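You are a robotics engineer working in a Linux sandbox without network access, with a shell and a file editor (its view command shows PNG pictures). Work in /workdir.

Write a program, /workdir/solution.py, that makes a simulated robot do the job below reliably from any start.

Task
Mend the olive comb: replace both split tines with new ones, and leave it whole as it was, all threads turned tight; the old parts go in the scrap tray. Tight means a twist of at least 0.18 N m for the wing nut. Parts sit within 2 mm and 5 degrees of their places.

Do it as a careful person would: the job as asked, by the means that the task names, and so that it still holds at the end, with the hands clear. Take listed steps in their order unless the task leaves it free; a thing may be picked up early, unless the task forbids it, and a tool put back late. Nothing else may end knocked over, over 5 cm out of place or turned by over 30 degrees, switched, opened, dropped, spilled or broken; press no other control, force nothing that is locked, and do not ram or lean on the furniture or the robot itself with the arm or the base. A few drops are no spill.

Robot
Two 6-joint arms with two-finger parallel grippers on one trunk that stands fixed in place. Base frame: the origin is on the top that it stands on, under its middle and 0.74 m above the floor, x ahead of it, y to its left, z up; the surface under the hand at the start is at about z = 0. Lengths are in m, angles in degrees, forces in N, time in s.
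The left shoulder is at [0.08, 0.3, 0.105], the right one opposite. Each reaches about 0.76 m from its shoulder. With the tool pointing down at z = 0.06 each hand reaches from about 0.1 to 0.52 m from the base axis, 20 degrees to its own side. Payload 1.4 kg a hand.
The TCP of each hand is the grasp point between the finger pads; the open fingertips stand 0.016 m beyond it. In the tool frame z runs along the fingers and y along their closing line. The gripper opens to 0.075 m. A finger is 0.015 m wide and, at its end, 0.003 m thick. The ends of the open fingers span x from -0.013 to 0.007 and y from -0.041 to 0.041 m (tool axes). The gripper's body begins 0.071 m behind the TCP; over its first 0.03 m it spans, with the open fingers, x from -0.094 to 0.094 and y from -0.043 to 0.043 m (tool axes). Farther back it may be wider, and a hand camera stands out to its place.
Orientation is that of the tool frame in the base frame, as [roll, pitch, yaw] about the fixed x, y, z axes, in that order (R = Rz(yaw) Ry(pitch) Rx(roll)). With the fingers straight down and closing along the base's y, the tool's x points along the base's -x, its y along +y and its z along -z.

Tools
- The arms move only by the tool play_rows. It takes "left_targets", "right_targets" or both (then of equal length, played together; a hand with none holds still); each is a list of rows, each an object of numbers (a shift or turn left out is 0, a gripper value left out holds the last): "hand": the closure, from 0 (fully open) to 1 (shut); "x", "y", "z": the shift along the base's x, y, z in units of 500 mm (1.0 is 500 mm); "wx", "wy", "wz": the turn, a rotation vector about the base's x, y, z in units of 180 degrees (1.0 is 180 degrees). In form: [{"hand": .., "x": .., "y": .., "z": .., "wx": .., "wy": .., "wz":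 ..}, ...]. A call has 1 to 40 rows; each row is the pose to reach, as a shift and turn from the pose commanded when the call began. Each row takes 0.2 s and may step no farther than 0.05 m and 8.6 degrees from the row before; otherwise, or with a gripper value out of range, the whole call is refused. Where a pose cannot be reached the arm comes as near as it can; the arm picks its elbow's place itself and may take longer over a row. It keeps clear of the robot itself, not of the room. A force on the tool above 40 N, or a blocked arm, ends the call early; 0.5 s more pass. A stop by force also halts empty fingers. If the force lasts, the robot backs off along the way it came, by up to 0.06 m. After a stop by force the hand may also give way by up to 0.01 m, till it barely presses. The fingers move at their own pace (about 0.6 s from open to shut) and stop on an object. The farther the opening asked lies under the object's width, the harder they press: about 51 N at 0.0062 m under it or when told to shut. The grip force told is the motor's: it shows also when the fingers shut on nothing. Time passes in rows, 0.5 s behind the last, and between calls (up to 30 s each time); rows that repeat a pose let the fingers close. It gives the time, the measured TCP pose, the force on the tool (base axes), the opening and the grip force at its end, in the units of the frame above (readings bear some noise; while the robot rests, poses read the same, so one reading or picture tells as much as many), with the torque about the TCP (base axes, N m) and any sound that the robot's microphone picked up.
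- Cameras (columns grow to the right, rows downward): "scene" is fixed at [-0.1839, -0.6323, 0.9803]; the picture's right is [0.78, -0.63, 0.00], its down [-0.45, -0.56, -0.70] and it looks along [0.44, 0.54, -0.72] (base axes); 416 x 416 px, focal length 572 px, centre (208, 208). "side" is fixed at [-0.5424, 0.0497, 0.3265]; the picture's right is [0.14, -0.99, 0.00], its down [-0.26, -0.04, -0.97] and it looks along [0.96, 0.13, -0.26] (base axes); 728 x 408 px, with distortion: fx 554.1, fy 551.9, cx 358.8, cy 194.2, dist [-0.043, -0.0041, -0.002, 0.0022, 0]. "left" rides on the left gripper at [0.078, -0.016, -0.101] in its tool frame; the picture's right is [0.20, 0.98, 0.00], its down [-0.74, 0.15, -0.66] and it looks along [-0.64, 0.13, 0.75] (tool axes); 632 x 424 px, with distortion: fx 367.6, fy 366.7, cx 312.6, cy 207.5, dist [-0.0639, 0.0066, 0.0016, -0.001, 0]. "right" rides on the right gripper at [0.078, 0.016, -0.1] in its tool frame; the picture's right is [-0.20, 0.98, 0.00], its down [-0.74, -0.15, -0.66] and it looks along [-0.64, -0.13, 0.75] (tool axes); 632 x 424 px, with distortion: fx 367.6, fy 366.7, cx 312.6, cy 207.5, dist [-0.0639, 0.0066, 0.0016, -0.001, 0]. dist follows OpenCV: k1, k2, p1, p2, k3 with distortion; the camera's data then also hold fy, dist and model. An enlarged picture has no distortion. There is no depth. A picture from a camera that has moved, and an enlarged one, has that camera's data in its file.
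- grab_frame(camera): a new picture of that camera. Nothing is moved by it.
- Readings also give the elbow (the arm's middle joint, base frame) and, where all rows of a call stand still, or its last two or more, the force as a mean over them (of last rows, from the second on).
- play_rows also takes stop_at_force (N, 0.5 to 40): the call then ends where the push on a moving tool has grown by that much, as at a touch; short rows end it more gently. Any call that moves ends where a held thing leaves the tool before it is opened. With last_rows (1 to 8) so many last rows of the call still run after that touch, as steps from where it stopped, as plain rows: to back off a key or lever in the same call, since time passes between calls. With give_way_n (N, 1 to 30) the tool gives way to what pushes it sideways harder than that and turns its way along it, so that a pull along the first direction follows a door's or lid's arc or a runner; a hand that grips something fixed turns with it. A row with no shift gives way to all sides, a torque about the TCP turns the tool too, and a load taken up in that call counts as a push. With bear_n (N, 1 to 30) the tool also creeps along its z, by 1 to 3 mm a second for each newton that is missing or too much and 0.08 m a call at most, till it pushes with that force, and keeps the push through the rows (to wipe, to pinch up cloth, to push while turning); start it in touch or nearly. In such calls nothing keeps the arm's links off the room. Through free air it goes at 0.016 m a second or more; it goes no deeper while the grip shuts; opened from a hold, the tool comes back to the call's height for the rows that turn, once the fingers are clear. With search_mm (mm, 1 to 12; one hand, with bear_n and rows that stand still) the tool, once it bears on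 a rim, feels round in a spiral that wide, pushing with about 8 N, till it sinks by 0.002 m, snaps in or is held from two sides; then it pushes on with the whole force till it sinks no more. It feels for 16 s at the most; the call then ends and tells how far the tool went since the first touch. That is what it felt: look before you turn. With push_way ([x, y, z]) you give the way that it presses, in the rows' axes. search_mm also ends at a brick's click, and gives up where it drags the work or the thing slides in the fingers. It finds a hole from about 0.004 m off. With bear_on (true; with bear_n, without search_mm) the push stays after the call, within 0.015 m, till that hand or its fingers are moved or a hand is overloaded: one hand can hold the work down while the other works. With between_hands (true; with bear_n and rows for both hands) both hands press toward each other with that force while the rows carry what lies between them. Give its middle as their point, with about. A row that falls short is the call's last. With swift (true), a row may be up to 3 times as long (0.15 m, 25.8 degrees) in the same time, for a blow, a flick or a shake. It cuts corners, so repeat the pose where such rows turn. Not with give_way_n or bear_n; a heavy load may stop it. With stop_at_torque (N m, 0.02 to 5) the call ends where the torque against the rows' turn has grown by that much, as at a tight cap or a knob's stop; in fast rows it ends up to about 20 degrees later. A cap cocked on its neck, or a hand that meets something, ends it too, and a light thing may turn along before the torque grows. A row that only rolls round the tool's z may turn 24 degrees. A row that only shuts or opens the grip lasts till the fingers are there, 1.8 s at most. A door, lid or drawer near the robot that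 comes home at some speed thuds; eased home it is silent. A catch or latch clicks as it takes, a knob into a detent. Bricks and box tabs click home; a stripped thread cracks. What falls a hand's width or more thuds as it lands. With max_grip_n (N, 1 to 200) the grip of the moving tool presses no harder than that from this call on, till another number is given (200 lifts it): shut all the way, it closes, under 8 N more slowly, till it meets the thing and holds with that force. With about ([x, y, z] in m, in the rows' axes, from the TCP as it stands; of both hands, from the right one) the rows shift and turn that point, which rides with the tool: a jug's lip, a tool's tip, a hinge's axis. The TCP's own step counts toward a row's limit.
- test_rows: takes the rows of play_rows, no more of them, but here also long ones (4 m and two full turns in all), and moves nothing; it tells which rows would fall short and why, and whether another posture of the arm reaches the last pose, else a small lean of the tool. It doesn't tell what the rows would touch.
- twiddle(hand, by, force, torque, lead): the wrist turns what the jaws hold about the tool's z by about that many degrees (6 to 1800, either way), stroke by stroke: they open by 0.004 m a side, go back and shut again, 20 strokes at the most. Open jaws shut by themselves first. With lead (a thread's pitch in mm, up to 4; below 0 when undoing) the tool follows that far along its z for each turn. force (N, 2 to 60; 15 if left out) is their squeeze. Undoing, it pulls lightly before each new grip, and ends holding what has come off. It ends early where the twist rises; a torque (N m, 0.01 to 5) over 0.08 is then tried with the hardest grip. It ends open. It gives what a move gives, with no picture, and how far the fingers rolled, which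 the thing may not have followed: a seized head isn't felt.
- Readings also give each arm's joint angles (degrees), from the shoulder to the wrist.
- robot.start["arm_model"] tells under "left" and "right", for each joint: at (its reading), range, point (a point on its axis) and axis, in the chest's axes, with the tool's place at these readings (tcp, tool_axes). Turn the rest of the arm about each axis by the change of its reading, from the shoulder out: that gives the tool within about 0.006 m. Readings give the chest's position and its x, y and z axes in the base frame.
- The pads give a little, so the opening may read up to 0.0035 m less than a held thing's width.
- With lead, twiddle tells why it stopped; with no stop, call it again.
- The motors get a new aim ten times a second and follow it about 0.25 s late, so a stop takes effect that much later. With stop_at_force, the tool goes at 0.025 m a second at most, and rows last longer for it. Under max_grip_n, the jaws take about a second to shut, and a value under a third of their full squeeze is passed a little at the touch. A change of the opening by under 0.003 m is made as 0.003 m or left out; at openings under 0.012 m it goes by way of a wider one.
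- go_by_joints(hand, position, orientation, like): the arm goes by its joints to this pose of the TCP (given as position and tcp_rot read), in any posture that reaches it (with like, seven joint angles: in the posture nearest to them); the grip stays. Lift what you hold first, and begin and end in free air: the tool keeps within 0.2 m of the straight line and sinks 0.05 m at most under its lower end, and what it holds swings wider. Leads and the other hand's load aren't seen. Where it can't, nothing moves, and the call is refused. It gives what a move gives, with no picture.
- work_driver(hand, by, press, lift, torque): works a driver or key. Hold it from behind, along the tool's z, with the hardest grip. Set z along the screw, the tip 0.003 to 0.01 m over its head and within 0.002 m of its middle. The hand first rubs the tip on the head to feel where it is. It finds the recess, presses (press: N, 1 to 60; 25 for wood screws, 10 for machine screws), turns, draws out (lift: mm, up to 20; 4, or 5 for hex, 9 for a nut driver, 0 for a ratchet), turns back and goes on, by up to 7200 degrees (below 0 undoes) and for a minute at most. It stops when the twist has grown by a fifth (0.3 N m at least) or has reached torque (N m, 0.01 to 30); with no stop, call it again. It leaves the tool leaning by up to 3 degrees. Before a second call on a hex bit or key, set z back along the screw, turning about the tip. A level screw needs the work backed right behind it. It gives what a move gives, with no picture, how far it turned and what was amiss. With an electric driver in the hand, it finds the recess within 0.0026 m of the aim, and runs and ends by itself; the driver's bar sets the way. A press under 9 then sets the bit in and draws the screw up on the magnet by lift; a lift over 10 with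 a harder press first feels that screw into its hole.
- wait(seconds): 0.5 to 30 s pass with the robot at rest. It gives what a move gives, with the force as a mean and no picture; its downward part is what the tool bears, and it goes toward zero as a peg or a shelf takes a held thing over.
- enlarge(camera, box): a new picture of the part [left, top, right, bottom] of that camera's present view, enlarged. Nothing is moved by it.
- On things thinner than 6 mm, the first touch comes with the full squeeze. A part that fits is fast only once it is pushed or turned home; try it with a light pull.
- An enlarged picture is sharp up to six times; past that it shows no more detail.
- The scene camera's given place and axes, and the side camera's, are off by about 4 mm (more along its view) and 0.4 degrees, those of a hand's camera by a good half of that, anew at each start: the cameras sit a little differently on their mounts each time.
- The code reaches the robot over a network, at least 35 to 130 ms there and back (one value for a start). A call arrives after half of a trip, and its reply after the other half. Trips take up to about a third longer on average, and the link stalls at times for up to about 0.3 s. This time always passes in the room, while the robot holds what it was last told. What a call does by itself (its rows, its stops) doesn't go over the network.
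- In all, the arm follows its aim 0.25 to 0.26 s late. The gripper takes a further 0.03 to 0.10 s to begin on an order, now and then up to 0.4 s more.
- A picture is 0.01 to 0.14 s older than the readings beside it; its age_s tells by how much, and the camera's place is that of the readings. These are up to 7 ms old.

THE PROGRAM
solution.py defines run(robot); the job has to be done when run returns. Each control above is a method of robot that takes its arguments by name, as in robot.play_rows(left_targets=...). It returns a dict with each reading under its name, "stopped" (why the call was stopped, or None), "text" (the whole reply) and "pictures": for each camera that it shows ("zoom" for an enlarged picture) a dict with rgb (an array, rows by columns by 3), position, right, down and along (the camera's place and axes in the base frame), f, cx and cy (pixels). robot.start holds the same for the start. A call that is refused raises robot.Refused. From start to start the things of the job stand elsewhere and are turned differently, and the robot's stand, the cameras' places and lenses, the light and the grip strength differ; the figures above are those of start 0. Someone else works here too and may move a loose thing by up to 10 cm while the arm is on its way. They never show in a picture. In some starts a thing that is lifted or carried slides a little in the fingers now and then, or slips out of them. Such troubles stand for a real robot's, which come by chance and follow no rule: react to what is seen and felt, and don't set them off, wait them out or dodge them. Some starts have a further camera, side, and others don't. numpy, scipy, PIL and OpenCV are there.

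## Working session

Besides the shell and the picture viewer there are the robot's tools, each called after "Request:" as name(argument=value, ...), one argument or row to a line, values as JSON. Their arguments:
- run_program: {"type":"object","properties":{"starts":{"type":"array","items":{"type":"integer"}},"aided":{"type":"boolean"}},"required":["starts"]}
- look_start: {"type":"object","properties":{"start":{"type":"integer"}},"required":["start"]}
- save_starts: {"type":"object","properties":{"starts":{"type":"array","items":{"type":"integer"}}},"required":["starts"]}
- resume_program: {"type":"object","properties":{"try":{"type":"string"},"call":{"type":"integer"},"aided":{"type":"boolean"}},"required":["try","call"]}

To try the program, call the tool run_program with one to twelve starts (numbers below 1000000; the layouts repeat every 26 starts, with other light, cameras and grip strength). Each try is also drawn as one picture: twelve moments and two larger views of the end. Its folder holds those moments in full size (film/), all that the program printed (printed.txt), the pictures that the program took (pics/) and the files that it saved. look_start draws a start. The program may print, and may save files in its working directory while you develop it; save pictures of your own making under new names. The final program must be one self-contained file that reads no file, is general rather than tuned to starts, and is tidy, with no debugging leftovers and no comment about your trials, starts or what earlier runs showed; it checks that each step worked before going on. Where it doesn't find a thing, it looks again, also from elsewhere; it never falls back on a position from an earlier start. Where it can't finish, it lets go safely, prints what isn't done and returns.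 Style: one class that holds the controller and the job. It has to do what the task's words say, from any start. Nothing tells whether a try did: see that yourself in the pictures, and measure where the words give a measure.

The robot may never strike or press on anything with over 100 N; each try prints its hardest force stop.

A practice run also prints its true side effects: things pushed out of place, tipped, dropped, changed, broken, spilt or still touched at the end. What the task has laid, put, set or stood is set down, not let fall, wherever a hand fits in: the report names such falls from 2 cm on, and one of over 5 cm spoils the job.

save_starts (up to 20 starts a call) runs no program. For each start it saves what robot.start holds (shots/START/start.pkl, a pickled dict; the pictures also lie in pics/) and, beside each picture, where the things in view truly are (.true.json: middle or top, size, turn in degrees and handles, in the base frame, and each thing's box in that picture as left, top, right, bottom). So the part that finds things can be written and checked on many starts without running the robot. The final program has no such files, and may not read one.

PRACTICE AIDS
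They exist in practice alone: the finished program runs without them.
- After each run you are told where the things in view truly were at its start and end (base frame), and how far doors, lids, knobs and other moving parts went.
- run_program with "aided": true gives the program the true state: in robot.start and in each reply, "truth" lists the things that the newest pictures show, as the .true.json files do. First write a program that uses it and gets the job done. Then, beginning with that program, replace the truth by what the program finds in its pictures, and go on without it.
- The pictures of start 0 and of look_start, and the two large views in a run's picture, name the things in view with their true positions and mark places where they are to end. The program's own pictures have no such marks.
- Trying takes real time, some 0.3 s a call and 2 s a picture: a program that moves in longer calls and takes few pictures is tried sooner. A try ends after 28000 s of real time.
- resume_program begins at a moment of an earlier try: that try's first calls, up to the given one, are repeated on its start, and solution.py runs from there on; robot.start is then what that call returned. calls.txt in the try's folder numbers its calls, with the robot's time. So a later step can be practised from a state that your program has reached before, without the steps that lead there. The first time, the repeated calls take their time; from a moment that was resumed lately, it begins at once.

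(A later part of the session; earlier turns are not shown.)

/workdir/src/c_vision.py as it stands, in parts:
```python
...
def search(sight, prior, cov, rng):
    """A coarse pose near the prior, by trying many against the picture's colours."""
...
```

```bash
cd /workdir; cat devtail.py; cat tq.py; cat lg.sh; ls runs | tail -12
```

```text
import pickle, os, time, base64, zlib, traceback
class Counted:
    def __init__(s, robot, n):
        s.robot, s.n, s.start, s.Refused, s.t, s.last, s.log = robot, n, robot.start, robot.Refused, robot.start["time_s"], None, []
    def __getattr__(s, k):
        def call(**a):
            s.n += 1
            r = s.last = getattr(s.robot, k)(**a); s.t = r.get("time_s", s.t)
            s.log.append((s.n, k, a, {q: v for q, v in r.items() if q != "pictures"}))
            if r.get("stopped") or any(w in r.get("text", "") for w in ("leant", "sound", "thud", "out of reach", "left the")):
                s.dev.note("TEXT", r.get("stopped"), r["text"][:200].replace("\n", " | "))
            return r
        return call
class Dev(CombMender):
    KEEP = ("things", "arms", "lenses", "whites", "orange", "split", "lost", "home", "leaflet_doubt", "room", "rng")
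    def __init__(s, robot):
        s.logf = open("log.txt", "w"); os.makedirs("k", exist_ok=True); s.view = None; s.skip = None; s.cpu = time.process_time()
        np.set_printoptions(precision=2, suppress=True, linewidth=200)
        saved = pickle.loads(zlib.decompress(base64.b64decode(SAVED))) if SAVED else None
        robot = Counted(robot, saved["n"] if saved else 0); robot.dev = s
        if saved:
            now = robot.start; robot.start = dict(now, pictures=saved["lenses"])
        CombMender.__init__(s, robot)
        if saved:
            for k, t in saved["things"].items():
                t.__dict__.update(dict(s.things[k].__dict__, **t.__dict__))
                if t.kind in ("tine", "split"): t.rest = LYING
            saved["lost"] = dict.fromkeys(saved["lost"]) if isinstance(saved["lost"], set) else saved["lost"]; saved["troubles"] = 0
            s.skip = saved.pop("title"); saved.pop("n"); s.__dict__.update(saved)
    def note(s, *a):
        print("%d %.0f" % (s.robot.n, s.robot.t), *a, file=s.logf, flush=True)
    def tamper(s,hand,seat,trim): return seat
    def flush(s):
        v = s.view
        if v is not None:
            im = np.clip(v.image[..., ::-1], 0, 255).astype(np.uint8)
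            for P, w in getattr(v, "marks", [])[-2:]:
                for p, t in zip(P * 16, w):
                    cv2.circle(im, (int(p[0]), int(p[1])), 14, (255, 255, 0) if t > .4 else (255, 0, 255), -1, cv2.LINE_AA, 4)
            cv2.imwrite("k/%04d.jpg" % v.n, im)
    def keep(s, view):
        s.flush(); s.view = view; view.n = s.robot.n
        pic = s.robot.last["pictures"]["zoom"]
        pickle.dump(dict(things=s.things, arms=s.arms, state={k: v for k, v in s.state.items() if k != "pictures"}, camera=view.camera, white=view.white, truth=s.robot.last.get("truth"),
                         pic=dict(pic, rgb=cv2.imencode(".jpg", pic["rgb"], [1, 97, cv2.IMWRITE_JPEG_SAMPLING_FACTOR, cv2.IMWRITE_JPEG_SAMPLING_FACTOR_444])[1])), open("k/%04d.pkl" % view.n, "wb"))
    def checkpoint(s, title):
        if s.skip:
            if s.skip != title:
                return True
            s.skip = None
        s.note("=====", title, "cpu %.0f" % (time.process_time() - s.cpu))
        d = {k: v for k, v in s.__dict__.items() if k not in ("robot", "state", "logf", "view", "skip", "cpu")}
        d["lenses"] = {k: dict(v, rgb=v["rgb"] * 0) for k, v in s.lenses.items()}
        pickle.dump(dict(d, title=title, n=s.robot.n), open("k/cp%04d.pkl" % s.robot.n, "wb"))
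        if STOP and title.startswith(STOP):
            raise KeyboardInterrupt
    def trouble(s):
        s.note("TROUBLE", traceback.format_exc().strip().split("\n")[-1], [l.split()[-1] for l in traceback.format_exc().split("\n") if ", in " in l])
        s.troubles = getattr(s, "troubles", 0) + 1
        if s.troubles > TROUBLES:
            raise KeyboardInterrupt
def run(robot):
    m = Dev(robot)
    try:
        m.mend()
    except KeyboardInterrupt:
        print("stopped for study")
    except Exception:
        m.note(traceback.format_exc()); print(traceback.format_exc()[-300:])
    m.note("===== end"); m.flush(); pickle.dump(m.robot.log, open("calls.pkl", "wb"))
import pickle,sys,glob,numpy as np
d,=glob.glob(f'/workdir/runs/{sys.argv[1]}'); a,b=int(sys.argv[2]),int(sys.argv[3]); first=True
for n,k,ar,r in pickle.load(open(d+'/calls.pkl','rb')):
    if a<=n<=b and k=='play_rows':
        h='left' if 'left_targets' in ar else 'right'; t=r['truth']; t=t['things'] if isinstance(t,dict) else t
        p=np.array(r[h+'_position']); nuts=sorted([x for x in t if x['name']=='wing nut'],key=lambda x:np.linalg.norm(np.array(x['centre'])-p)); bar=[x for x in t if x['name']=='keeper bar'][0]
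        if first and len(sys.argv)>4: print(nuts[0],bar); first=False
        print(n,'hand %.0f'%r[h+'_tcp_rot'][2],'nut %.1f z %.1f'%(nuts[0]['yaw'],nuts[0]['centre'][2]*1e3),'bar %.1f z %.1f'%(bar['yaw'],bar['centre'][2]*1e3),'w %.1f'%(r[h+'_gripper_width']*1e3),'F',r[h+'_ft_force'],'T',r[h+'_ft_torque'])
# lg.sh RUN [extra regex]
cd /workdir/runs; for d in $1*; do echo "--- $d"; grep -E "=====|TROUBLE|TEXT|Error|slide comb|relay${2:+|$2}" $d/log.txt | cut -c1-${3:-140}; done
028_start40
028_start42
028_start47
031_start4
032_start52
032_start54
032_start55
032_start60
032_start61
032_start62
032_start64
032_start71
```

```bash
cd /workdir && for s in 52 55 60 61 62 64; do echo "== $s"; grep -aE "tighten |RECHECK|=====.*(tighten|recheck|run down)|strokes" runs/032_start$s/log.txt | tail -22 | cut -c1-260; done
```

```text
== 52
120 179 strokes second nut left 18 156.0 least 3.1
336 481 ===== run down the first nut cpu 28
336 481 strokes first nut left 6 -156.0 least 6.0
365 515 strokes first nut left 6 -156.0 least 6.5
444 648 ===== tighten the second nut cpu 33
444 648 strokes second nut left 18 156.0 least 3.0
465 675 strokes second nut left 18 156.0 least 3.7
528 785 tighten second nut z 42.4 16:0.12 32:0.07 48:0.11 64:0.07 80:0.08 96:0.07 112:0.14 128:0.05 144:0.05 160:0.08 176:-0.01 180:0.06
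547 807 tighten second nut z 41.8 16:0.13 32:0.11 48:0.08 64:0.09 80:0.10 96:0.07 112:0.10 128:0.09 144:0.00 160:0.11 176:0.11 181:0.05
558 820 tighten second nut z 41.2 16:0.22 22:0.18 28:0.21 34:0.55
560 824 ===== tighten the first nut cpu 37
560 824 strokes first nut left 6 -156.0 least 6.2
569 834 tighten first nut z 42.0 16:0.03 32:0.40
571 838 ===== recheck first nut cpu 38
571 838 strokes first nut left 6 -156.0 least 6.1
583 849 tighten first nut z 41.8 16:-0.05 32:0.42
587 852 RECHECK first nut True moved 0.2
587 852 ===== recheck second nut cpu 39
595 869 TROUBLE RuntimeError: no room to turn the second nut ['insist', 'recheck', 'prepare_strokes']
605 881 strokes second nut left 18 -174.0 least 4.1
614 890 tighten second nut z 41.2 16:0.05 32:0.55
618 894 RECHECK second nut True moved 0.2
== 55
340 455 ===== run down the first nut cpu 28
340 455 strokes first nut left 6 -180.0 least 4.9
359 480 strokes first nut left 6 -180.0 least 4.9
426 592 ===== tighten the second nut cpu 32
426 592 strokes second nut left 18 132.0 least 2.8
450 620 strokes second nut left 18 138.0 least 4.1
523 736 tighten second nut z 42.3 16:0.14 32:0.10 48:0.09 64:0.12 80:0.09 96:0.07 112:0.08 128:0.08 144:0.11 160:0.06 176:0.05 181:0.06
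549 763 tighten second nut z 41.7 16:0.08 32:0.13 48:0.13 64:0.17 70:0.11 86:0.20 92:0.17 98:0.17 104:0.14 120:0.29 126:0.20 132:0.20 138:0.20 144:0.12 160:0.30 166:0.22 172:0.27 178:0.21 182:0.27
561 779 tighten second nut z 41.1 16:0.01 26:0.36
573 793 tighten second nut z 41.1 16:0.01 25:0.37
575 796 ===== tighten the first nut cpu 38
575 796 strokes first nut left 6 -180.0 least 5.6
592 815 tighten first nut z 41.9 16:0.10 32:0.17 38:0.14 54:0.14 70:0.20 76:0.10 92:0.26 98:0.17 104:0.21 104:0.16
602 826 tighten first nut z 41.6 16:0.38
604 829 ===== recheck first nut cpu 39
604 829 strokes first nut left 6 -180.0 least 5.5
613 837 tighten first nut z 41.6 16:0.33 22:0.44
617 840 RECHECK first nut True moved 0.1
617 840 ===== recheck second nut cpu 40
617 840 strokes second nut left 18 138.0 least 1.6
629 853 tighten second nut z 41.2 16:0.13 32:0.33 38:0.33 44:0.36 50:0.42
633 856 RECHECK second nut True moved -29.9
== 60
36 43 strokes first nut left 6 -180.0 least 1.8
139 210 strokes second nut left 18 138.0 least 2.1
419 572 ===== run down the first nut cpu 35
419 572 strokes first nut left 6 -174.0 least 2.4
445 607 strokes first nut left 6 -174.0 least 2.4
513 727 ===== tighten the second nut cpu 40
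513 727 strokes second nut left 18 138.0 least 2.1
537 758 strokes second nut left 18 138.0 least 2.7
605 878 tighten second nut z 42.2 16:0.08 32:0.11 48:0.07 64:0.11 80:0.14 96:0.10 112:0.09 128:0.15 134:0.10 150:0.15 156:0.06 172:0.10 181:0.11
636 912 tighten second nut z 41.6 16:0.10 32:0.16 38:0.11 54:0.19 60:0.15 66:0.17 72:0.18 78:0.27 84:0.20 90:0.19 96:0.21 102:0.20 108:0.10 124:0.16 130:0.25 136:0.18 142:0.28 148:0.25 154:0.22 160:0.25 166:0.22 172:0.28 178:0.36 182:0.28
638 916 ===== tighten the first nut cpu 44
638 916 strokes first nut left 6 -180.0 least 2.2
649 929 tighten first nut z 41.9 16:0.03 32:0.20 38:0.23 43:0.21
656 939 tighten first nut z 41.9 16:0.38
658 942 ===== recheck first nut cpu 45
658 942 strokes first nut left 6 -180.0 least 2.3
667 951 tighten first nut z 41.9 16:0.35 22:0.37
671 954 RECHECK first nut True moved -0.3
671 954 ===== recheck second nut cpu 45
671 954 strokes second nut left 18 138.0 least 2.7
680 966 tighten second nut z 41.3 16:0.22 22:0.42
684 969 RECHECK second nut True moved -3.7
== 61
27 23 strokes first nut left 6 -180.0 least 5.7
123 177 strokes second nut left 18 138.0 least 2.8
361 480 ===== run down the first nut cpu 27
361 480 strokes first nut left 6 -180.0 least 5.7
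380 505 strokes first nut left 6 -180.0 least 5.7
443 615 ===== tighten the second nut cpu 32
443 615 strokes second nut left 18 138.0 least 2.3
464 640 strokes second nut left 18 138.0 least 3.6
538 759 tighten second nut z 42.6 16:0.06 32:0.08 48:0.05 64:0.07 80:0.06 96:0.14 112:0.10 128:0.06 144:0.07 160:0.01 176:-0.01 180:0.05
555 778 tighten second nut z 42.0 16:0.07 32:0.12 48:0.09 64:0.11 80:0.13 96:0.22 102:0.16 108:0.10 124:0.28 130:0.29 136:0.41
557 781 ===== tighten the first nut cpu 36
557 781 strokes first nut left 6 -180.0 least 6.0
573 799 tighten first nut z 41.7 16:0.07 32:0.25 38:0.26 44:0.20 50:0.27 56:0.24 62:0.31 68:0.36 74:0.43
575 802 ===== recheck first nut cpu 37
575 802 strokes first nut left 6 -180.0 least 5.9
591 817 tighten first nut z 41.7 16:0.14 32:0.10 48:0.13 64:0.12 80:0.16 86:0.09 102:0.16 108:0.15 114:0.17 118:0.19
595 822 RECHECK first nut False moved 69.1
595 822 ===== recheck second nut cpu 37
595 822 strokes second nut left 18 144.0 least 1.5
616 843 tighten second nut z 41.6 16:0.16 22:0.16 28:0.20 34:0.24 40:0.27 46:0.28 52:0.23 58:0.29 62:0.28
620 848 RECHECK second nut False moved -36.1
== 62
163 233 strokes second nut left 18 156.0 least 1.3
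391 537 ===== run down the first nut cpu 33
391 537 strokes first nut left 6 -174.0 least 3.0
424 576 strokes first nut left 6 -174.0 least 3.1
498 698 ===== tighten the second nut cpu 37
498 698 strokes second nut left 18 156.0 least 1.5
522 726 strokes second nut left 18 156.0 least 2.3
586 840 tighten second nut z 42.5 16:0.06 32:0.05 48:0.11 64:0.08 80:0.08 96:0.10 112:0.07 128:0.07 144:0.01 160:0.06 176:0.03 181:0.05
614 871 tighten second nut z 41.9 16:0.12 32:0.11 48:0.12 64:0.21 70:0.22 76:0.19 82:0.25 88:0.26 94:0.24 100:0.10 116:0.19 122:0.17 128:0.18 134:0.15 140:0.23 146:0.25 152:0.20 158:0.25 164:0.22 170:0.17 176:0.24 181:0.25
628 888 tighten second nut z 41.2 16:0.26 22:0.30 25:0.26
636 899 tighten second nut z 41.2 16:0.10 32:0.45
638 902 ===== tighten the first nut cpu 42
638 902 strokes first nut left 6 -174.0 least 3.9
649 915 tighten first nut z 42.0 16:0.09 32:0.34 38:0.33 44:0.49
659 930 ===== recheck first nut cpu 44
667 942 strokes first nut left 6 -180.0 least 1.0
686 963 tighten first nut z 41.5 16:0.20 22:0.18 28:0.14 44:0.32 50:0.22 56:0.31 62:0.25 68:0.29 73:0.37
690 966 RECHECK first nut True moved -51.6
690 966 ===== recheck second nut cpu 48
690 966 strokes second nut left 18 156.0 least 2.1
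702 980 tighten second nut z 41.4 16:0.15 22:0.30 28:0.42
706 983 RECHECK second nut True moved -3.4
== 64
337 470 ===== run down the first nut cpu 29
345 479 strokes first nut left 6 -174.0 least 2.1
364 503 strokes first nut left 6 -174.0 least 2.1
430 614 ===== tighten the second nut cpu 34
430 614 strokes second nut left 18 -180.0 least 2.3
456 645 strokes second nut left 18 -180.0 least 3.7
516 746 tighten second nut z 42.6 16:0.10 32:0.06 48:0.02 64:0.07 80:0.11 96:0.06 112:0.12 128:0.08 144:0.08 160:0.09 176:0.07 180:0.09
535 766 tighten second nut z 42.1 16:-0.01 32:0.10 48:0.04 64:0.10 80:0.05 96:0.13 112:0.07 128:0.08 144:0.11 160:0.12 176:0.16 181:0.04
564 796 tighten second nut z 41.5 16:0.07 32:0.11 48:0.19 54:0.13 70:0.17 76:0.16 82:0.12 98:0.17 104:0.24 110:0.18 116:0.21 122:0.26 128:0.19 134:0.21 140:0.28 146:0.25 152:0.23 158:0.21 164:0.18 170:0.20 176:0.25 182:0.28 182:0.24
576 811 tighten second nut z 41.0 16:-0.02 26:0.21
583 820 tighten second nut z 41.0 16:0.62
585 823 ===== tighten the first nut cpu 39
585 823 strokes first nut left 6 -174.0 least 3.2
593 834 tighten first nut z 41.9 16:0.02 32:0.71
605 851 ===== recheck first nut cpu 40
613 861 strokes first nut left 6 -180.0 least 2.4
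634 883 tighten first nut z 41.6 16:0.06 32:0.19 38:0.18 44:0.17 50:0.18 56:0.21 62:0.26 68:0.20 74:0.20 80:0.24 83:0.22
638 888 RECHECK first nut False moved -62.0
638 888 ===== recheck second nut cpu 44
638 888 strokes second nut left 18 156.0 least 2.3
648 900 tighten second nut z 40.9 16:-0.04 32:0.31 38:0.44
652 903 RECHECK second nut True moved -12.0
```

```bash
cd /workdir && python3 tq.py 032_start52 548 620 v | cut -c1-420 | head -60
```

```text
{'name': 'wing nut', 'centre': [0.289, 0.238, 0.053], 'size': [0.04, 0.017, 0.022], 'yaw': -98.0, 'tilt': 0, 'foot_top_z': [0.042, 0.064]} {'name': 'keeper bar', 'centre': [0.371, 0.303, 0.036], 'size': [0.24, 0.034, 0.012], 'yaw': -142.0, 'tilt': 0, 'foot_top_z': [0.03, 0.042]}
548 hand 61 nut -98.0 z 53.0 bar -142.0 z 36.0 w 15.2 F [-3.1, -0.2, -4.2] T [-0.08, 0.03, 0.08]
549 hand -122 nut -98.0 z 53.0 bar -142.0 z 36.0 w 23.2 F [-2.8, 3.0, -1.3] T [-0.02, 0.0, -0.05]
551 hand -110 nut -98.0 z 53.0 bar -142.0 z 36.0 w 23.2 F [-0.6, -0.2, 0.9] T [-0.03, 0.06, -0.01]
552 hand -109 nut -98.0 z 53.0 bar -142.0 z 36.0 w 23.0 F [1.9, -0.5, 1.9] T [0.06, -0.06, 0.01]
553 hand -109 nut -98.0 z 53.0 bar -142.0 z 36.0 w 15.6 F [1.7, -0.9, -0.6] T [0.02, 0.07, -0.04]
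554 hand -109 nut -98.0 z 53.0 bar -142.0 z 36.0 w 15.6 F [1.4, 0.1, 19.5] T [0.04, -0.09, 0.0]
555 hand -124 nut -103.0 z 53.0 bar -142.0 z 36.0 w 15.2 F [1.6, -1.2, 18.4] T [0.16, -0.13, 0.22]
556 hand -130 nut -109.0 z 53.0 bar -142.0 z 36.0 w 15.2 F [1.6, -0.6, 18.4] T [0.16, -0.04, 0.18]
557 hand -136 nut -114.0 z 53.0 bar -142.0 z 36.0 w 15.0 F [2.1, -1.9, 18.8] T [0.25, 0.06, 0.21]
558 hand -140 nut -115.0 z 53.0 bar -142.0 z 36.0 w 15.2 F [1.3, -3.0, 17.6] T [0.29, -0.14, 0.55]
559 hand -139 nut -115.0 z 53.0 bar -142.0 z 36.0 w 15.2 F [-3.7, 1.8, -4.6] T [-0.04, -0.1, 0.01]
560 hand -139 nut -115.0 z 53.0 bar -143.0 z 36.0 w 23.2 F [-0.3, -0.8, -1.5] T [-0.06, -0.06, 0.0]
561 hand -130 nut -130.0 z 53.0 bar -143.0 z 36.0 w 23.2 F [-3.6, 0.3, -0.7] T [-0.03, 0.03, -0.01]
563 hand -131 nut -130.0 z 53.0 bar -143.0 z 36.0 w 23.2 F [4.6, 1.7, 2.0] T [-0.02, 0.06, 0.02]
565 hand -131 nut -130.0 z 53.0 bar -143.0 z 36.0 w 23.2 F [2.1, 0.3, 0.5] T [0.01, 0.04, 0.03]
566 hand -131 nut -130.0 z 53.0 bar -143.0 z 36.0 w 16.0 F [2.2, 0.3, 0.1] T [0.05, 0.04, 0.05]
567 hand -131 nut -130.0 z 53.0 bar -143.0 z 36.0 w 16.0 F [-1.9, 0.0, 16.7] T [0.03, -0.17, -0.02]
568 hand -147 nut -130.0 z 53.0 bar -143.0 z 36.0 w 15.2 F [-4.2, -0.5, 17.2] T [0.18, 0.01, 0.03]
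569 hand -160 nut -140.0 z 53.0 bar -153.0 z 36.0 w 15.2 F [-4.5, 0.8, 15.6] T [0.03, -0.37, 0.4]
570 hand -159 nut -140.0 z 53.0 bar -153.0 z 36.0 w 15.2 F [-2.0, 0.2, -1.0] T [-0.16, -0.02, -0.01]
571 hand -159 nut -140.0 z 53.0 bar -153.0 z 36.0 w 23.2 F [-0.8, 1.0, -1.7] T [-0.01, -0.02, -0.06]
573 hand -141 nut -140.0 z 53.0 bar -153.0 z 36.0 w 23.2 F [5.2, 0.5, -0.1] T [0.0, 0.02, 0.0]
575 hand -140 nut -140.0 z 53.0 bar -153.0 z 36.0 w 23.2 F [3.2, 0.1, 0.7] T [-0.02, 0.06, -0.03]
576 hand -140 nut -140.0 z 53.0 bar -153.0 z 36.0 w 23.2 F [3.1, 0.9, 1.1] T [0.03, 0.03, 0.01]
577 hand -140 nut -140.0 z 53.0 bar -153.0 z 36.0 w 23.2 F [3.6, 0.3, 0.4] T [0.01, 0.04, 0.0]
578 hand -140 nut -140.0 z 53.0 bar -153.0 z 36.0 w 23.2 F [-0.7, 0.1, -1.0] T [0.03, -0.02, -0.02]
579 hand -140 nut -140.0 z 53.0 bar -153.0 z 36.0 w 23.2 F [3.7, 0.9, 1.0] T [0.01, 0.04, 0.06]
580 hand -140 nut -140.0 z 53.0 bar -152.0 z 36.0 w 16.0 F [0.9, -0.2, 0.0] T [-0.05, -0.01, -0.02]
581 hand -140 nut -140.0 z 53.0 bar -152.0 z 36.0 w 16.0 F [0.7, 0.5, 20.6] T [0.07, -0.13, -0.02]
582 hand -157 nut -140.0 z 53.0 bar -152.0 z 36.0 w 15.2 F [-2.6, -0.5, 18.4] T [0.09, -0.06, -0.05]
583 hand -169 nut -149.0 z 53.0 bar -162.0 z 36.0 w 15.2 F [-3.6, -0.9, 17.5] T [0.11, -0.27, 0.42]
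584 hand -168 nut -149.0 z 53.0 bar -162.0 z 36.0 w 15.2 F [-2.0, 0.0, 0.2] T [-0.06, -0.08, -0.01]
585 hand -168 nut -149.0 z 53.0 bar -162.0 z 36.0 w 23.2 F [-2.1, -0.1, -0.1] T [-0.03, -0.03, 0.01]
588 hand -163 nut -135.0 z 53.0 bar -162.0 z 36.0 w 62.2 F [2.8, 1.7, 2.2] T [-0.06, 0.08, -0.09]
590 hand -163 nut -135.0 z 53.0 bar -162.0 z 36.0 w 62.2 F [0.7, 0.6, 1.6] T [0.0, 0.07, -0.02]
591 hand -163 nut -135.0 z 53.0 bar -162.0 z 36.0 w 47.8 F [-1.3, 0.7, 3.5] T [-0.19, 0.11, -0.01]
592 hand -161 nut -133.0 z 53.0 bar -160.0 z 36.0 w 47.8 F [-4.7, -0.8, 1.9] T [-0.11, -0.27, -0.11]
593 hand -160 nut -133.0 z 53.0 bar -160.0 z 36.0 w 61.8 F [-2.1, -0.2, -0.6] T [-0.02, 0.04, -0.07]
594 hand -160 nut -133.0 z 53.0 bar -160.0 z 36.0 w 61.8 F [0.2, -1.3, -2.0] T [0.0, -0.06, 0.0]
596 hand -159 nut -133.0 z 53.0 bar -160.0 z 36.0 w 71.8 F [0.8, -1.1, -1.8] T [0.01, 0.0, 0.03]
597 hand -159 nut -133.0 z 53.0 bar -160.0 z 36.0 w 71.8 F [-2.3, 0.5, -2.5] T [0.0, -0.06, 0.0]
598 hand -161 nut -133.0 z 53.0 bar -160.0 z 36.0 w 61.8 F [1.8, 1.0, 0.9] T [0.05, 0.09, 0.0]
600 hand -161 nut -133.0 z 53.0 bar -160.0 z 36.0 w 61.8 F [0.3, 0.7, 2.3] T [0.04, 0.03, -0.05]
601 hand -161 nut -133.0 z 53.0 bar -160.0 z 36.0 w 47.8 F [1.0, -0.2, 2.1] T [-0.17, 0.1, 0.03]
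602 hand -161 nut -133.0 z 53.0 bar -160.0 z 36.0 w 47.8 F [-4.0, -2.5, 1.9] T [0.21, -0.11, 0.1]
603 hand -162 nut -133.0 z 53.0 bar -160.0 z 36.0 w 61.8 F [0.9, -0.2, -0.6] T [0.02, -0.01, 0.02]
604 hand -162 nut -133.0 z 53.0 bar -160.0 z 36.0 w 61.8 F [-1.7, 1.2, -3.0] T [0.03, -0.03, -0.01]
606 hand -156 nut -133.0 z 53.0 bar -160.0 z 36.0 w 22.8 F [-3.6, -1.1, -2.1] T [0.04, 0.0, -0.06]
608 hand -135 nut -133.0 z 53.0 bar -160.0 z 36.0 w 22.8 F [0.3, 0.7, -0.6] T [-0.02, 0.0, -0.04]
610 hand -135 nut -133.0 z 53.0 bar -160.0 z 36.0 w 22.8 F [-0.3, 0.4, 1.8] T [-0.02, 0.07, -0.03]
611 hand -135 nut -133.0 z 53.0 bar -160.0 z 36.0 w 16.0 F [-0.4, 0.8, 3.0] T [-0.09, -0.07, 0.05]
612 hand -135 nut -133.0 z 53.0 bar -160.0 z 36.0 w 16.0 F [1.3, 0.6, 20.6] T [0.1, -0.2, 0.04]
613 hand -151 nut -133.0 z 53.0 bar -160.0 z 36.0 w 15.2 F [1.3, -0.4, 16.6] T [0.08, -0.05, 0.05]
614 hand -163 nut -139.0 z 53.0 bar -166.0 z 36.0 w 15.2 F [1.1, -2.6, 17.9] T [0.22, -0.21, 0.55]
615 hand -162 nut -139.0 z 53.0 bar -166.0 z 36.0 w 15.2 F [0.0, 0.6, -1.0] T [-0.03, -0.16, 0.04]
616 hand -162 nut -139.0 z 53.0 bar -166.0 z 36.0 w 23.2 F [0.0, 0.0, -1.6] T [0.02, -0.01, 0.02]
619 hand -90 nut -139.0 z 53.0 bar -166.0 z 36.0 w 23.2 F [1.0, -1.4, -2.2] T [-0.01, 0.02, 0.05]
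```

```bash
cd /workdir && ls runs/032_start52 | head -30; cat runs/032_start52/printed.txt | tail; python3 - <<'E'
import pickle,json
L=pickle.load(open('runs/032_start52/calls.pkl','rb'))
for i in (0,-1):
    t=L[i][3].get('truth')
    t=t['things'] if isinstance(t,dict) else t
    for x in t: print({k:v for k,v in x.items() if k not in('box',)})
    print()
E
```

```text
calls.pkl
calls.txt
film
film.png
k
log.txt
pics
printed.txt
solution.py
Trouble: no room to turn the second nut
The comb is mended.
{'name': 'olive comb', 'centre': [0.341, 0.258, 0.026], 'size': [0.36, 0.048, 0.051], 'yaw': -140.0, 'tilt': 0, 'foot_top_z': [0.0, 0.051]}
{'name': 'tine', 'centre': [0.431, 0.334, 0.058], 'size': [0.017, 0.017, 0.092], 'yaw': -140.0, 'tilt': 0, 'foot_top_z': [0.012, 0.104]}
{'name': 'tine', 'centre': [0.594, 0.417, 0.054], 'size': [0.017, 0.017, 0.092], 'yaw': -135.0, 'tilt': 0, 'foot_top_z': [0.008, 0.1]}
{'name': 'tine', 'centre': [0.394, 0.303, 0.058], 'size': [0.017, 0.017, 0.092], 'yaw': -140.0, 'tilt': 0, 'foot_top_z': [0.012, 0.104]}
{'name': 'tine', 'centre': [0.376, 0.288, 0.058], 'size': [0.017, 0.017, 0.092], 'yaw': -140.0, 'tilt': 0, 'foot_top_z': [0.012, 0.104]}
{'name': 'tine', 'centre': [0.559, 0.382, 0.054], 'size': [0.017, 0.017, 0.092], 'yaw': -135.0, 'tilt': 0, 'foot_top_z': [0.008, 0.1]}
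{'name': 'tine', 'centre': [0.339, 0.257, 0.058], 'size': [0.017, 0.017, 0.092], 'yaw': -140.0, 'tilt': 0, 'foot_top_z': [0.012, 0.104]}
{'name': 'keeper bar', 'centre': [0.385, 0.295, 0.036], 'size': [0.24, 0.034, 0.012], 'yaw': -140.0, 'tilt': 0, 'foot_top_z': [0.03, 0.042]}
{'name': 'wing nut', 'centre': [0.466, 0.363, 0.053], 'size': [0.04, 0.017, 0.022], 'yaw': -140.0, 'tilt': 0, 'foot_top_z': [0.042, 0.064]}
{'name': 'wing nut', 'centre': [0.304, 0.228, 0.053], 'size': [0.04, 0.017, 0.022], 'yaw': -140.0, 'tilt': 0, 'foot_top_z': [0.042, 0.064]}
{'name': 'split tine', 'centre': [0.413, 0.318, 0.058], 'size': [0.017, 0.017, 0.092], 'yaw': -140.0, 'tilt': 0, 'foot_top_z': [0.012, 0.104]}
{'name': 'split tine', 'centre': [0.358, 0.272, 0.058], 'size': [0.017, 0.017, 0.092], 'yaw': -140.0, 'tilt': 0, 'foot_top_z': [0.012, 0.104]}
{'name': 'scrap tray', 'top': [0.163, -0.101, 0.004], 'size': [0.12, 0.15], 'yaw': -162.0}
{'name': 'leaflet', 'centre': [0.505, 0.054, 0.133], 'size': [0.42, 0.193, 0.265], 'yaw': -150.0, 'tilt': 0, 'foot_top_z': [0.0, 0.265]}
{'name': 'scrap tray', 'centre': [0.163, -0.101, 0.014], 'size': [0.13, 0.16, 0.028], 'yaw': -162.0, 'tilt': 0, 'foot_top_z': [0.0, 0.028]}

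{'name': 'olive comb', 'centre': [0.325, 0.323, 0.026], 'size': [0.36, 0.048, 0.051], 'yaw': -166.0, 'tilt': 0, 'foot_top_z': [0.0, 0.051]}
{'name': 'tine', 'centre': [0.44, 0.351, 0.058], 'size': [0.017, 0.017, 0.092], 'yaw': -166.0, 'tilt': 0, 'foot_top_z': [0.012, 0.104]}
{'name': 'tine', 'centre': [0.417, 0.346, 0.058], 'size': [0.017, 0.017, 0.092], 'yaw': 148.0, 'tilt': 0, 'foot_top_z': [0.012, 0.104]}
{'name': 'tine', 'centre': [0.393, 0.34, 0.058], 'size': [0.017, 0.017, 0.092], 'yaw': -167.0, 'tilt': 0, 'foot_top_z': [0.012, 0.104]}
{'name': 'tine', 'centre': [0.37, 0.334, 0.058], 'size': [0.017, 0.017, 0.092], 'yaw': -167.0, 'tilt': 0, 'foot_top_z': [0.012, 0.104]}
{'name': 'tine', 'centre': [0.347, 0.329, 0.058], 'size': [0.017, 0.017, 0.092], 'yaw': 163.0, 'tilt': 0, 'foot_top_z': [0.012, 0.104]}
{'name': 'tine', 'centre': [0.323, 0.323, 0.058], 'size': [0.017, 0.017, 0.092], 'yaw': -162.0, 'tilt': 0, 'foot_top_z': [0.012, 0.104]}
{'name': 'keeper bar', 'centre': [0.382, 0.337, 0.036], 'size': [0.24, 0.034, 0.012], 'yaw': -166.0, 'tilt': 0, 'foot_top_z': [0.03, 0.042]}
{'name': 'wing nut', 'centre': [0.483, 0.362, 0.053], 'size': [0.04, 0.017, 0.022], 'yaw': -154.0, 'tilt': 0, 'foot_top_z': [0.042, 0.064]}
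{'name': 'wing nut', 'centre': [0.28, 0.312, 0.053], 'size': [0.04, 0.017, 0.022], 'yaw': -139.0, 'tilt': 0, 'foot_top_z': [0.042, 0.064]}
{'name': 'split tine', 'centre': [0.147, -0.079, 0.01], 'size': [0.017, 0.017, 0.092], 'yaw': 10.0, 'tilt': 95, 'foot_top_z': [-0.002, 0.023]}
{'name': 'split tine', 'centre': [0.17, -0.116, 0.01], 'size': [0.017, 0.017, 0.092], 'yaw': -67.0, 'tilt': 95, 'foot_top_z': [-0.005, 0.026]}
{'name': 'scrap tray', 'top': [0.163, -0.101, 0.004], 'size': [0.12, 0.15], 'yaw': -162.0}
{'name': 'scrap tray', 'centre': [0.163, -0.101, 0.014], 'size': [0.13, 0.16, 0.028], 'yaw': -162.0, 'tilt': 0, 'foot_top_z': [0.0, 0.028]}
{'name': 'leaflet', 'centre': [0.505, 0.054, 0.133], 'size': [0.42, 0.193, 0.265], 'yaw': -150.0, 'tilt': 0, 'foot_top_z': [0.0, 0.265]}
```

```bash
cd /workdir && cat > ty.py <<'E'
import pickle,sys,glob,numpy as np
def wrap(a,p=360): return (a+p/2)%p-p/2
def series(d):
    out=[]; prev=None
    for n,k,ar,r in pickle.load(open(d+'/calls.pkl','rb')):
        t=r.get('truth')
        if not t or k!='play_rows': continue
        t=t['things'] if isinstance(t,dict) else t
        comb=[x for x in t if x['name']=='olive comb']
        if not comb: continue
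        c=comb[0]; a=np.radians(c['yaw']); u=np.array([np.cos(a),np.sin(a)])
        nuts=[x for x in t if x['name']=='wing nut']
        row={}
        for x in nuts:
            v=np.array(x['centre'][:2])-c['centre'][:2]; s=v@u*1e3+58
            if abs(v@[-u[1],u[0]])<.006 and abs(abs(s)-105)<6 and x['centre'][2]<.064: row[int(s>0)]=(wrap(x['yaw']-c['yaw']),x['centre'][2]*1e3,x['foot_top_z'][0]*1e3)
        h='left' if 'left_targets' in ar else 'right'
        out.append((n,row,c,h,r))
    return out
if __name__=='__main__':
  for d in sorted(glob.glob('/workdir/runs/'+sys.argv[1])):
    try: S=series(d)
    except FileNotFoundError: continue
    if S: print(d[-12:],S[-1][1])
E
python3 ty.py '032*'; python3 ty.py '028*'; python3 ty.py '027*'
```

```text
/032_start52 {0: (12.0, 53.0, 42.0), 1: (27.0, 53.0, 42.0)}
/032_start54 {1: (46.0, 54.0, 43.0)}
/032_start55 {0: (88.0, 53.0, 42.0), 1: (-160.0, 52.0, 41.0)}
/032_start60 {0: (77.0, 53.0, 42.0), 1: (-142.0, 52.0, 41.0)}
/032_start61 {0: (85.0, 53.0, 42.0), 1: (-115.0, 53.0, 42.0)}
/032_start62 {0: (81.0, 53.0, 42.0), 1: (-147.0, 52.0, 41.0)}
/032_start64 {0: (83.0, 53.0, 42.0), 1: (-104.0, 52.0, 41.0)}
/032_start71 {}
/028_start27 {0: (136.0, 53.0, 42.0), 1: (-87.0, 52.0, 41.0)}
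/028_start31 {}
/028_start32 {0: (162.0, 53.0, 42.0), 1: (-41.0, 53.0, 42.0)}
/028_start33 {0: (-119.0, 54.0, 43.0), 1: (-74.0, 53.0, 42.0)}
/028_start37 {0: (0.0, 53.0, 42.0), 1: (0.0, 53.0, 42.0)}
/028_start40 {0: (31.0, 53.0, 42.0), 1: (147.0, 53.0, 41.0)}
/028_start42 {0: (174.0, 53.0, 42.0), 1: (16.0, 53.0, 41.0)}
/028_start47 {}
s/027_start4 {0: (-86.0, 53.0, 42.0), 1: (21.0, 53.0, 41.0)}
```

```bash
cd /workdir && cat > ty2.py <<'E'
from ty import *
import re
for d in sorted(glob.glob('/workdir/runs/'+sys.argv[1])):
    try: S=series(d)
    except FileNotFoundError: continue
    log=open(d+'/log.txt').read(); m=re.search(r'(\d+) \d+ ===== run down',log)
    if not m: continue
    n0=int(m.group(1))
    for i in (0,1):
        tot=0; prev=None; out=[]
        for n,row,c,h,r in S:
            if n<n0 or i not in row: continue
            y,z,f=row[i]
            if prev is not None:
                dy=wrap(y-prev+90)-90
                tot+=dy
                if abs(dy)>100 or (out==[]) or f!=pf: out.append('%d:%d/%d'%(n,tot,f))
            prev=y; pf=f
        print(d[-12:],i,'total',tot,' '.join(out))
E
python3 ty2.py '032*'
```

```text
/032_start52 0 total -2223.0 360:0/49 361:-183/49 362:-183/52 364:-183/49 371:-366/48 378:-545/48 382:-726/47 388:-906/46 395:-1087/46 402:-1267/45 409:-1447/44 417:-1626/44 424:-1807/43 428:-1987/43 436:-2167/42
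/032_start52 1 total -2161.0 461:-183/49 469:-367/48 473:-547/47 478:-727/47 483:-906/46 491:-1086/46 495:-1086/45 496:-1266/45 501:-1446/44 506:-1626/44 511:-1806/43 525:-1949/42
/032_start55 0 total -2138.0 355:-184/49 363:-362/48 371:-543/48 375:-722/47 381:-902/46 388:-1082/46 392:-1262/45 399:-1443/44 407:-1623/44 413:-1803/43 420:-1983/43 426:-2055/42 600:-2140/43 601:-2140/42
/032_start55 1 total -2341.0 446:-183/49 458:-359/48 463:-539/47 471:-719/47 475:-898/46 480:-1079/46 488:-1258/45 493:-1438/44 498:-1618/44 503:-1798/43 507:-1977/42 536:-2240/41
/032_start60 0 total -2151.0 440:0/49 441:-182/49 450:-367/48 455:-547/48 461:-727/47 469:-907/46 475:-1086/46 479:-1267/45 485:-1447/44 493:-1626/44 501:-1806/43 505:-1986/43 513:-2128/42
/032_start60 1 total -2321.0 532:-9/49 533:-195/49 541:-364/48 546:-544/47 550:-723/47 555:-905/46 559:-1083/46 564:-1263/45 568:-1443/44 573:-1624/44 577:-1802/43 585:-1983/42 621:-2242/41
/032_start61 0 total -2152.0 376:-183/49 384:-367/48 390:-547/48 396:-727/47 402:-907/46 408:-1087/46 412:-1267/45 419:-1447/44 427:-1627/44 433:-1807/43 437:-1987/43 566:-2009/42 574:-2045/43 575:-2044/42
/032_start61 1 total -2289.0 460:-186/49 470:-346/48 475:-526/47 479:-705/47 484:-886/46 492:-1066/46 497:-1245/45 501:-1424/44 509:-1605/44 517:-1785/43 522:-1965/42 550:-2237/41 570:-2254/42 571:-2253/41 572:-2254/42 582:-2253/41 593:-2253/42 603:-2253/41 605:-2253/42 608:-2253/41 618:-2289/42
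/032_start62 0 total -2148.0 419:0/49 420:-184/49 421:-184/50 423:-183/49 430:-365/48 437:-546/48 445:-726/47 452:-905/46 458:-905/47 459:-1086/46 467:-1266/45 474:-1446/44 480:-1626/44 488:-1806/43 492:-1986/43 498:-2076/42
/032_start62 1 total -2346.0 517:-3/49 518:-186/49 526:-364/48 532:-544/47 536:-724/47 540:-904/46 546:-1084/46 550:-1264/45 554:-1444/44 558:-1624/44 562:-1803/43 570:-1984/42 598:-2237/41
/032_start64 0 total -2147.0 359:-1/49 360:-182/49 361:-182/52 363:-182/49 370:-360/48 376:-541/48 381:-720/47 387:-900/46 394:-1080/46 402:-1260/45 407:-1440/44 412:-1440/45 413:-1620/44 419:-1800/43 425:-1980/43 430:-2086/42
/032_start64 1 total -2332.0 452:-184/49 464:-364/48 468:-544/47 472:-724/47 476:-904/46 480:-1084/46 484:-1265/45 488:-1443/44 492:-1624/44 499:-1804/43 513:-1947/42 549:-2239/41
/032_start71 0 total 0 
/032_start71 1 total 0 
```

```bash
cd /workdir && cat > ty3.py <<'E'
from ty import *
d,=glob.glob('/workdir/runs/'+sys.argv[1]); i=int(sys.argv[2]); a,b=map(int,sys.argv[3:5]); p=None
for n,row,c,h,r in series(d):
    if a<=n<=b and i in row and r[h+'_gripper_width']<.02:
        print(n,'hand %.0f'%r[h+'_tcp_rot'][2],'z %.1f'%(r[h+'_position'][2]*1e3),'nut %d/%d'%(row[i][0],row[i][2]),'comb %d t%s'%(c['yaw'],c['tilt']),'w %.1f'%(r[h+'_gripper_width']*1e3),'F',r[h+'_ft_force'],'T',r[h+'_ft_torque'],'J',np.round(r[h+'_joint angles'])[[3,4,5,6]].astype(int))
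E
python3 ty3.py 032_start64 0 586 640; echo; python3 ty3.py 032_start61 0 558 596
```

```text
590 hand 163 z 63.5 nut 144/42 comb -160 t0 w 16.0 F [-2.5, 0.4, 0.3] T [-0.08, 0.01, 0.02] J [ 56  72  88 -19]
591 hand 163 z 60.0 nut 144/42 comb -160 t0 w 16.0 F [-3.9, 0.4, 17.1] T [0.07, -0.15, 0.09] J [ 55  73  88 -19]
592 hand 147 z 57.6 nut 144/42 comb -160 t0 w 15.4 F [2.6, 0.9, 19.5] T [0.07, -0.09, 0.02] J [ 57  72  86 -34]
593 hand 135 z 57.1 nut 144/42 comb -169 t0 w 15.4 F [1.8, 0.5, 19.4] T [-0.31, 0.2, 0.71] J [ 60  71  84 -46]
594 hand 136 z 60.5 nut 144/42 comb -169 t0 w 15.2 F [-6.6, 0.2, 0.2] T [-0.1, -0.01, 0.04] J [ 59  72  85 -45]
622 hand 167 z 60.6 nut 144/42 comb -157 t0 w 16.0 F [-2.5, -0.9, -0.5] T [0.01, -0.07, 0.0] J [ 54  73  88 -14]
623 hand 167 z 56.8 nut 144/42 comb -157 t0 w 16.0 F [1.3, -0.1, 18.3] T [0.01, -0.05, 0.06] J [ 55  72  88 -14]
624 hand 151 z 55.8 nut 144/42 comb -157 t0 w 15.4 F [4.0, 0.5, 18.5] T [0.05, 0.05, 0.06] J [ 55  73  87 -29]
625 hand 136 z 55.8 nut 131/42 comb -157 t0 w 15.2 F [2.4, 0.7, 18.9] T [0.11, 0.04, 0.19] J [ 57  73  85 -44]
626 hand 130 z 55.7 nut 125/42 comb -157 t0 w 15.2 F [3.1, 0.0, 18.5] T [0.06, 0.24, 0.18] J [ 58  73  85 -49]
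627 hand 124 z 55.6 nut 119/42 comb -157 t0 w 15.2 F [-1.9, 0.5, 18.1] T [-0.14, 0.39, 0.17] J [ 60  72  84 -55]
628 hand 118 z 55.5 nut 113/42 comb -157 t0 w 15.2 F [-1.2, 0.3, 17.1] T [-0.12, 0.31, 0.18] J [ 60  73  84 -61]
629 hand 112 z 55.5 nut 107/42 comb -157 t0 w 15.2 F [0.4, -0.7, 18.5] T [0.06, 0.02, 0.21] J [ 61  73  84 -67]
630 hand 106 z 55.4 nut 102/42 comb -157 t0 w 15.2 F [-3.0, -0.9, 16.4] T [-0.02, -0.09, 0.26] J [ 61  74  84 -72]
631 hand 100 z 55.4 nut 95/42 comb -157 t0 w 15.2 F [1.3, 0.4, 17.1] T [-0.06, 0.08, 0.2] J [ 62  74  83 -79]
632 hand 94 z 55.4 nut 89/42 comb -157 t0 w 15.2 F [-0.2, -0.7, 18.2] T [0.02, 0.01, 0.2] J [ 63  74  83 -85]
633 hand 88 z 55.4 nut 83/42 comb -157 t0 w 15.2 F [0.5, 0.4, 17.3] T [-0.06, 0.21, 0.24] J [ 64  74  83 -91]
634 hand 85 z 55.5 nut 81/42 comb -157 t0 w 15.2 F [1.7, -0.6, 17.4] T [-0.06, 0.1, 0.22] J [ 65  75  83 -93]
635 hand 87 z 59.5 nut 82/42 comb -157 t0 w 15.2 F [6.5, 0.8, 0.4] T [-0.18, 0.29, -0.11] J [ 64  74  84 -91]

563 hand -101 z 61.0 nut -120/43 comb -165 t0 w 15.9 F [0.3, 0.1, 1.0] T [0.02, 0.02, -0.01] J [72 72 98 87]
564 hand -101 z 58.3 nut -120/43 comb -165 t0 w 15.9 F [1.4, -0.5, 19.4] T [-0.13, 0.06, 0.05] J [73 72 98 87]
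565 hand -117 z 56.8 nut -122/43 comb -165 t0 w 15.5 F [-1.4, -0.4, 16.6] T [-0.01, -0.1, 0.07] J [70 72 97 71]
566 hand -132 z 56.5 nut -132/42 comb -165 t0 w 15.2 F [-5.6, 0.6, 16.8] T [-0.05, -0.64, 0.25] J [68 71 96 57]
567 hand -137 z 56.7 nut -137/42 comb -165 t0 w 15.2 F [-0.1, 0.3, 18.5] T [-0.15, -0.02, 0.26] J [68 70 96 51]
568 hand -143 z 56.6 nut -143/42 comb -165 t0 w 15.2 F [-2.4, 1.1, 16.1] T [0.03, -0.12, 0.2] J [68 70 95 45]
569 hand -149 z 56.7 nut -148/42 comb -166 t0 w 15.2 F [-0.6, 0.8, 18.2] T [-0.18, 0.05, 0.27] J [67 70 95 40]
570 hand -155 z 56.7 nut -152/42 comb -168 t0 w 15.2 F [-3.8, 1.9, 16.3] T [-0.16, -0.38, 0.24] J [66 70 94 34]
571 hand -161 z 56.9 nut -157/42 comb -169 t0 w 15.2 F [-1.0, 1.2, 16.3] T [-0.28, -0.15, 0.31] J [66 70 94 29]
572 hand -166 z 57.0 nut -162/42 comb -169 t0 w 15.2 F [-2.8, 1.5, 14.2] T [-0.22, -0.31, 0.36] J [66 69 93 23]
573 hand -172 z 57.0 nut -168/42 comb -169 t0 w 15.2 F [0.5, 0.2, 16.1] T [-0.06, 0.02, 0.43] J [66 69 92 18]
574 hand -171 z 61.1 nut -168/43 comb -169 t1 w 15.2 F [2.9, 0.2, -2.3] T [-0.03, -0.03, -0.19] J [65 69 93 19]
580 hand -153 z 59.3 nut -167/42 comb -170 t0 w 15.9 F [4.9, -0.6, 0.6] T [0.07, 0.11, 0.03] J [66 69 94 36]
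581 hand -153 z 56.5 nut -167/42 comb -170 t0 w 15.9 F [0.4, 1.3, 16.9] T [-0.02, -0.02, -0.03] J [67 69 94 36]
582 hand -168 z 56.1 nut -179/42 comb -170 t0 w 15.9 F [-3.8, -0.1, 16.8] T [0.08, -0.11, 0.14] J [66 69 93 22]
583 hand 176 z 56.3 nut 166/42 comb -170 t0 w 15.9 F [2.5, -1.3, 18.8] T [0.16, 0.05, 0.1] J [65 69 91  6]
584 hand 160 z 56.3 nut 150/42 comb -170 t0 w 15.9 F [2.7, -1.0, 18.6] T [0.11, -0.03, 0.13] J [66 69 89 -8]
585 hand 144 z 56.4 nut 135/42 comb -170 t0 w 15.9 F [-0.6, 0.6, 16.8] T [-0.05, -0.16, 0.12] J [ 67  69  88 -23]
586 hand 128 z 56.5 nut 118/42 comb -170 t0 w 15.9 F [-0.2, 0.6, 17.2] T [-0.09, -0.03, 0.16] J [ 68  69  86 -39]
587 hand 122 z 56.2 nut 113/42 comb -170 t0 w 15.9 F [-3.7, 0.1, 15.5] T [-0.03, -0.16, 0.09] J [ 69  69  86 -44]
588 hand 106 z 56.4 nut 97/42 comb -170 t0 w 15.9 F [1.6, -0.1, 19.7] T [0.07, -0.05, 0.16] J [ 71  70  85 -60]
589 hand 100 z 56.4 nut 92/42 comb -170 t0 w 15.9 F [1.4, 0.4, 17.0] T [-0.1, -0.01, 0.15] J [ 71  70  85 -66]
590 hand 94 z 56.1 nut 86/42 comb -170 t0 w 15.9 F [-3.0, 0.3, 16.6] T [-0.05, -0.07, 0.17] J [ 72  71  84 -72]
591 hand 90 z 56.2 nut 83/42 comb -170 t0 w 15.9 F [1.6, -0.7, 17.8] T [0.0, -0.05, 0.19] J [ 72  71  84 -75]
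592 hand 90 z 59.0 nut 82/42 comb -170 t0 w 15.9 F [8.9, -2.6, 1.5] T [0.0, 0.4, 0.17] J [ 73  71  85 -76]
```

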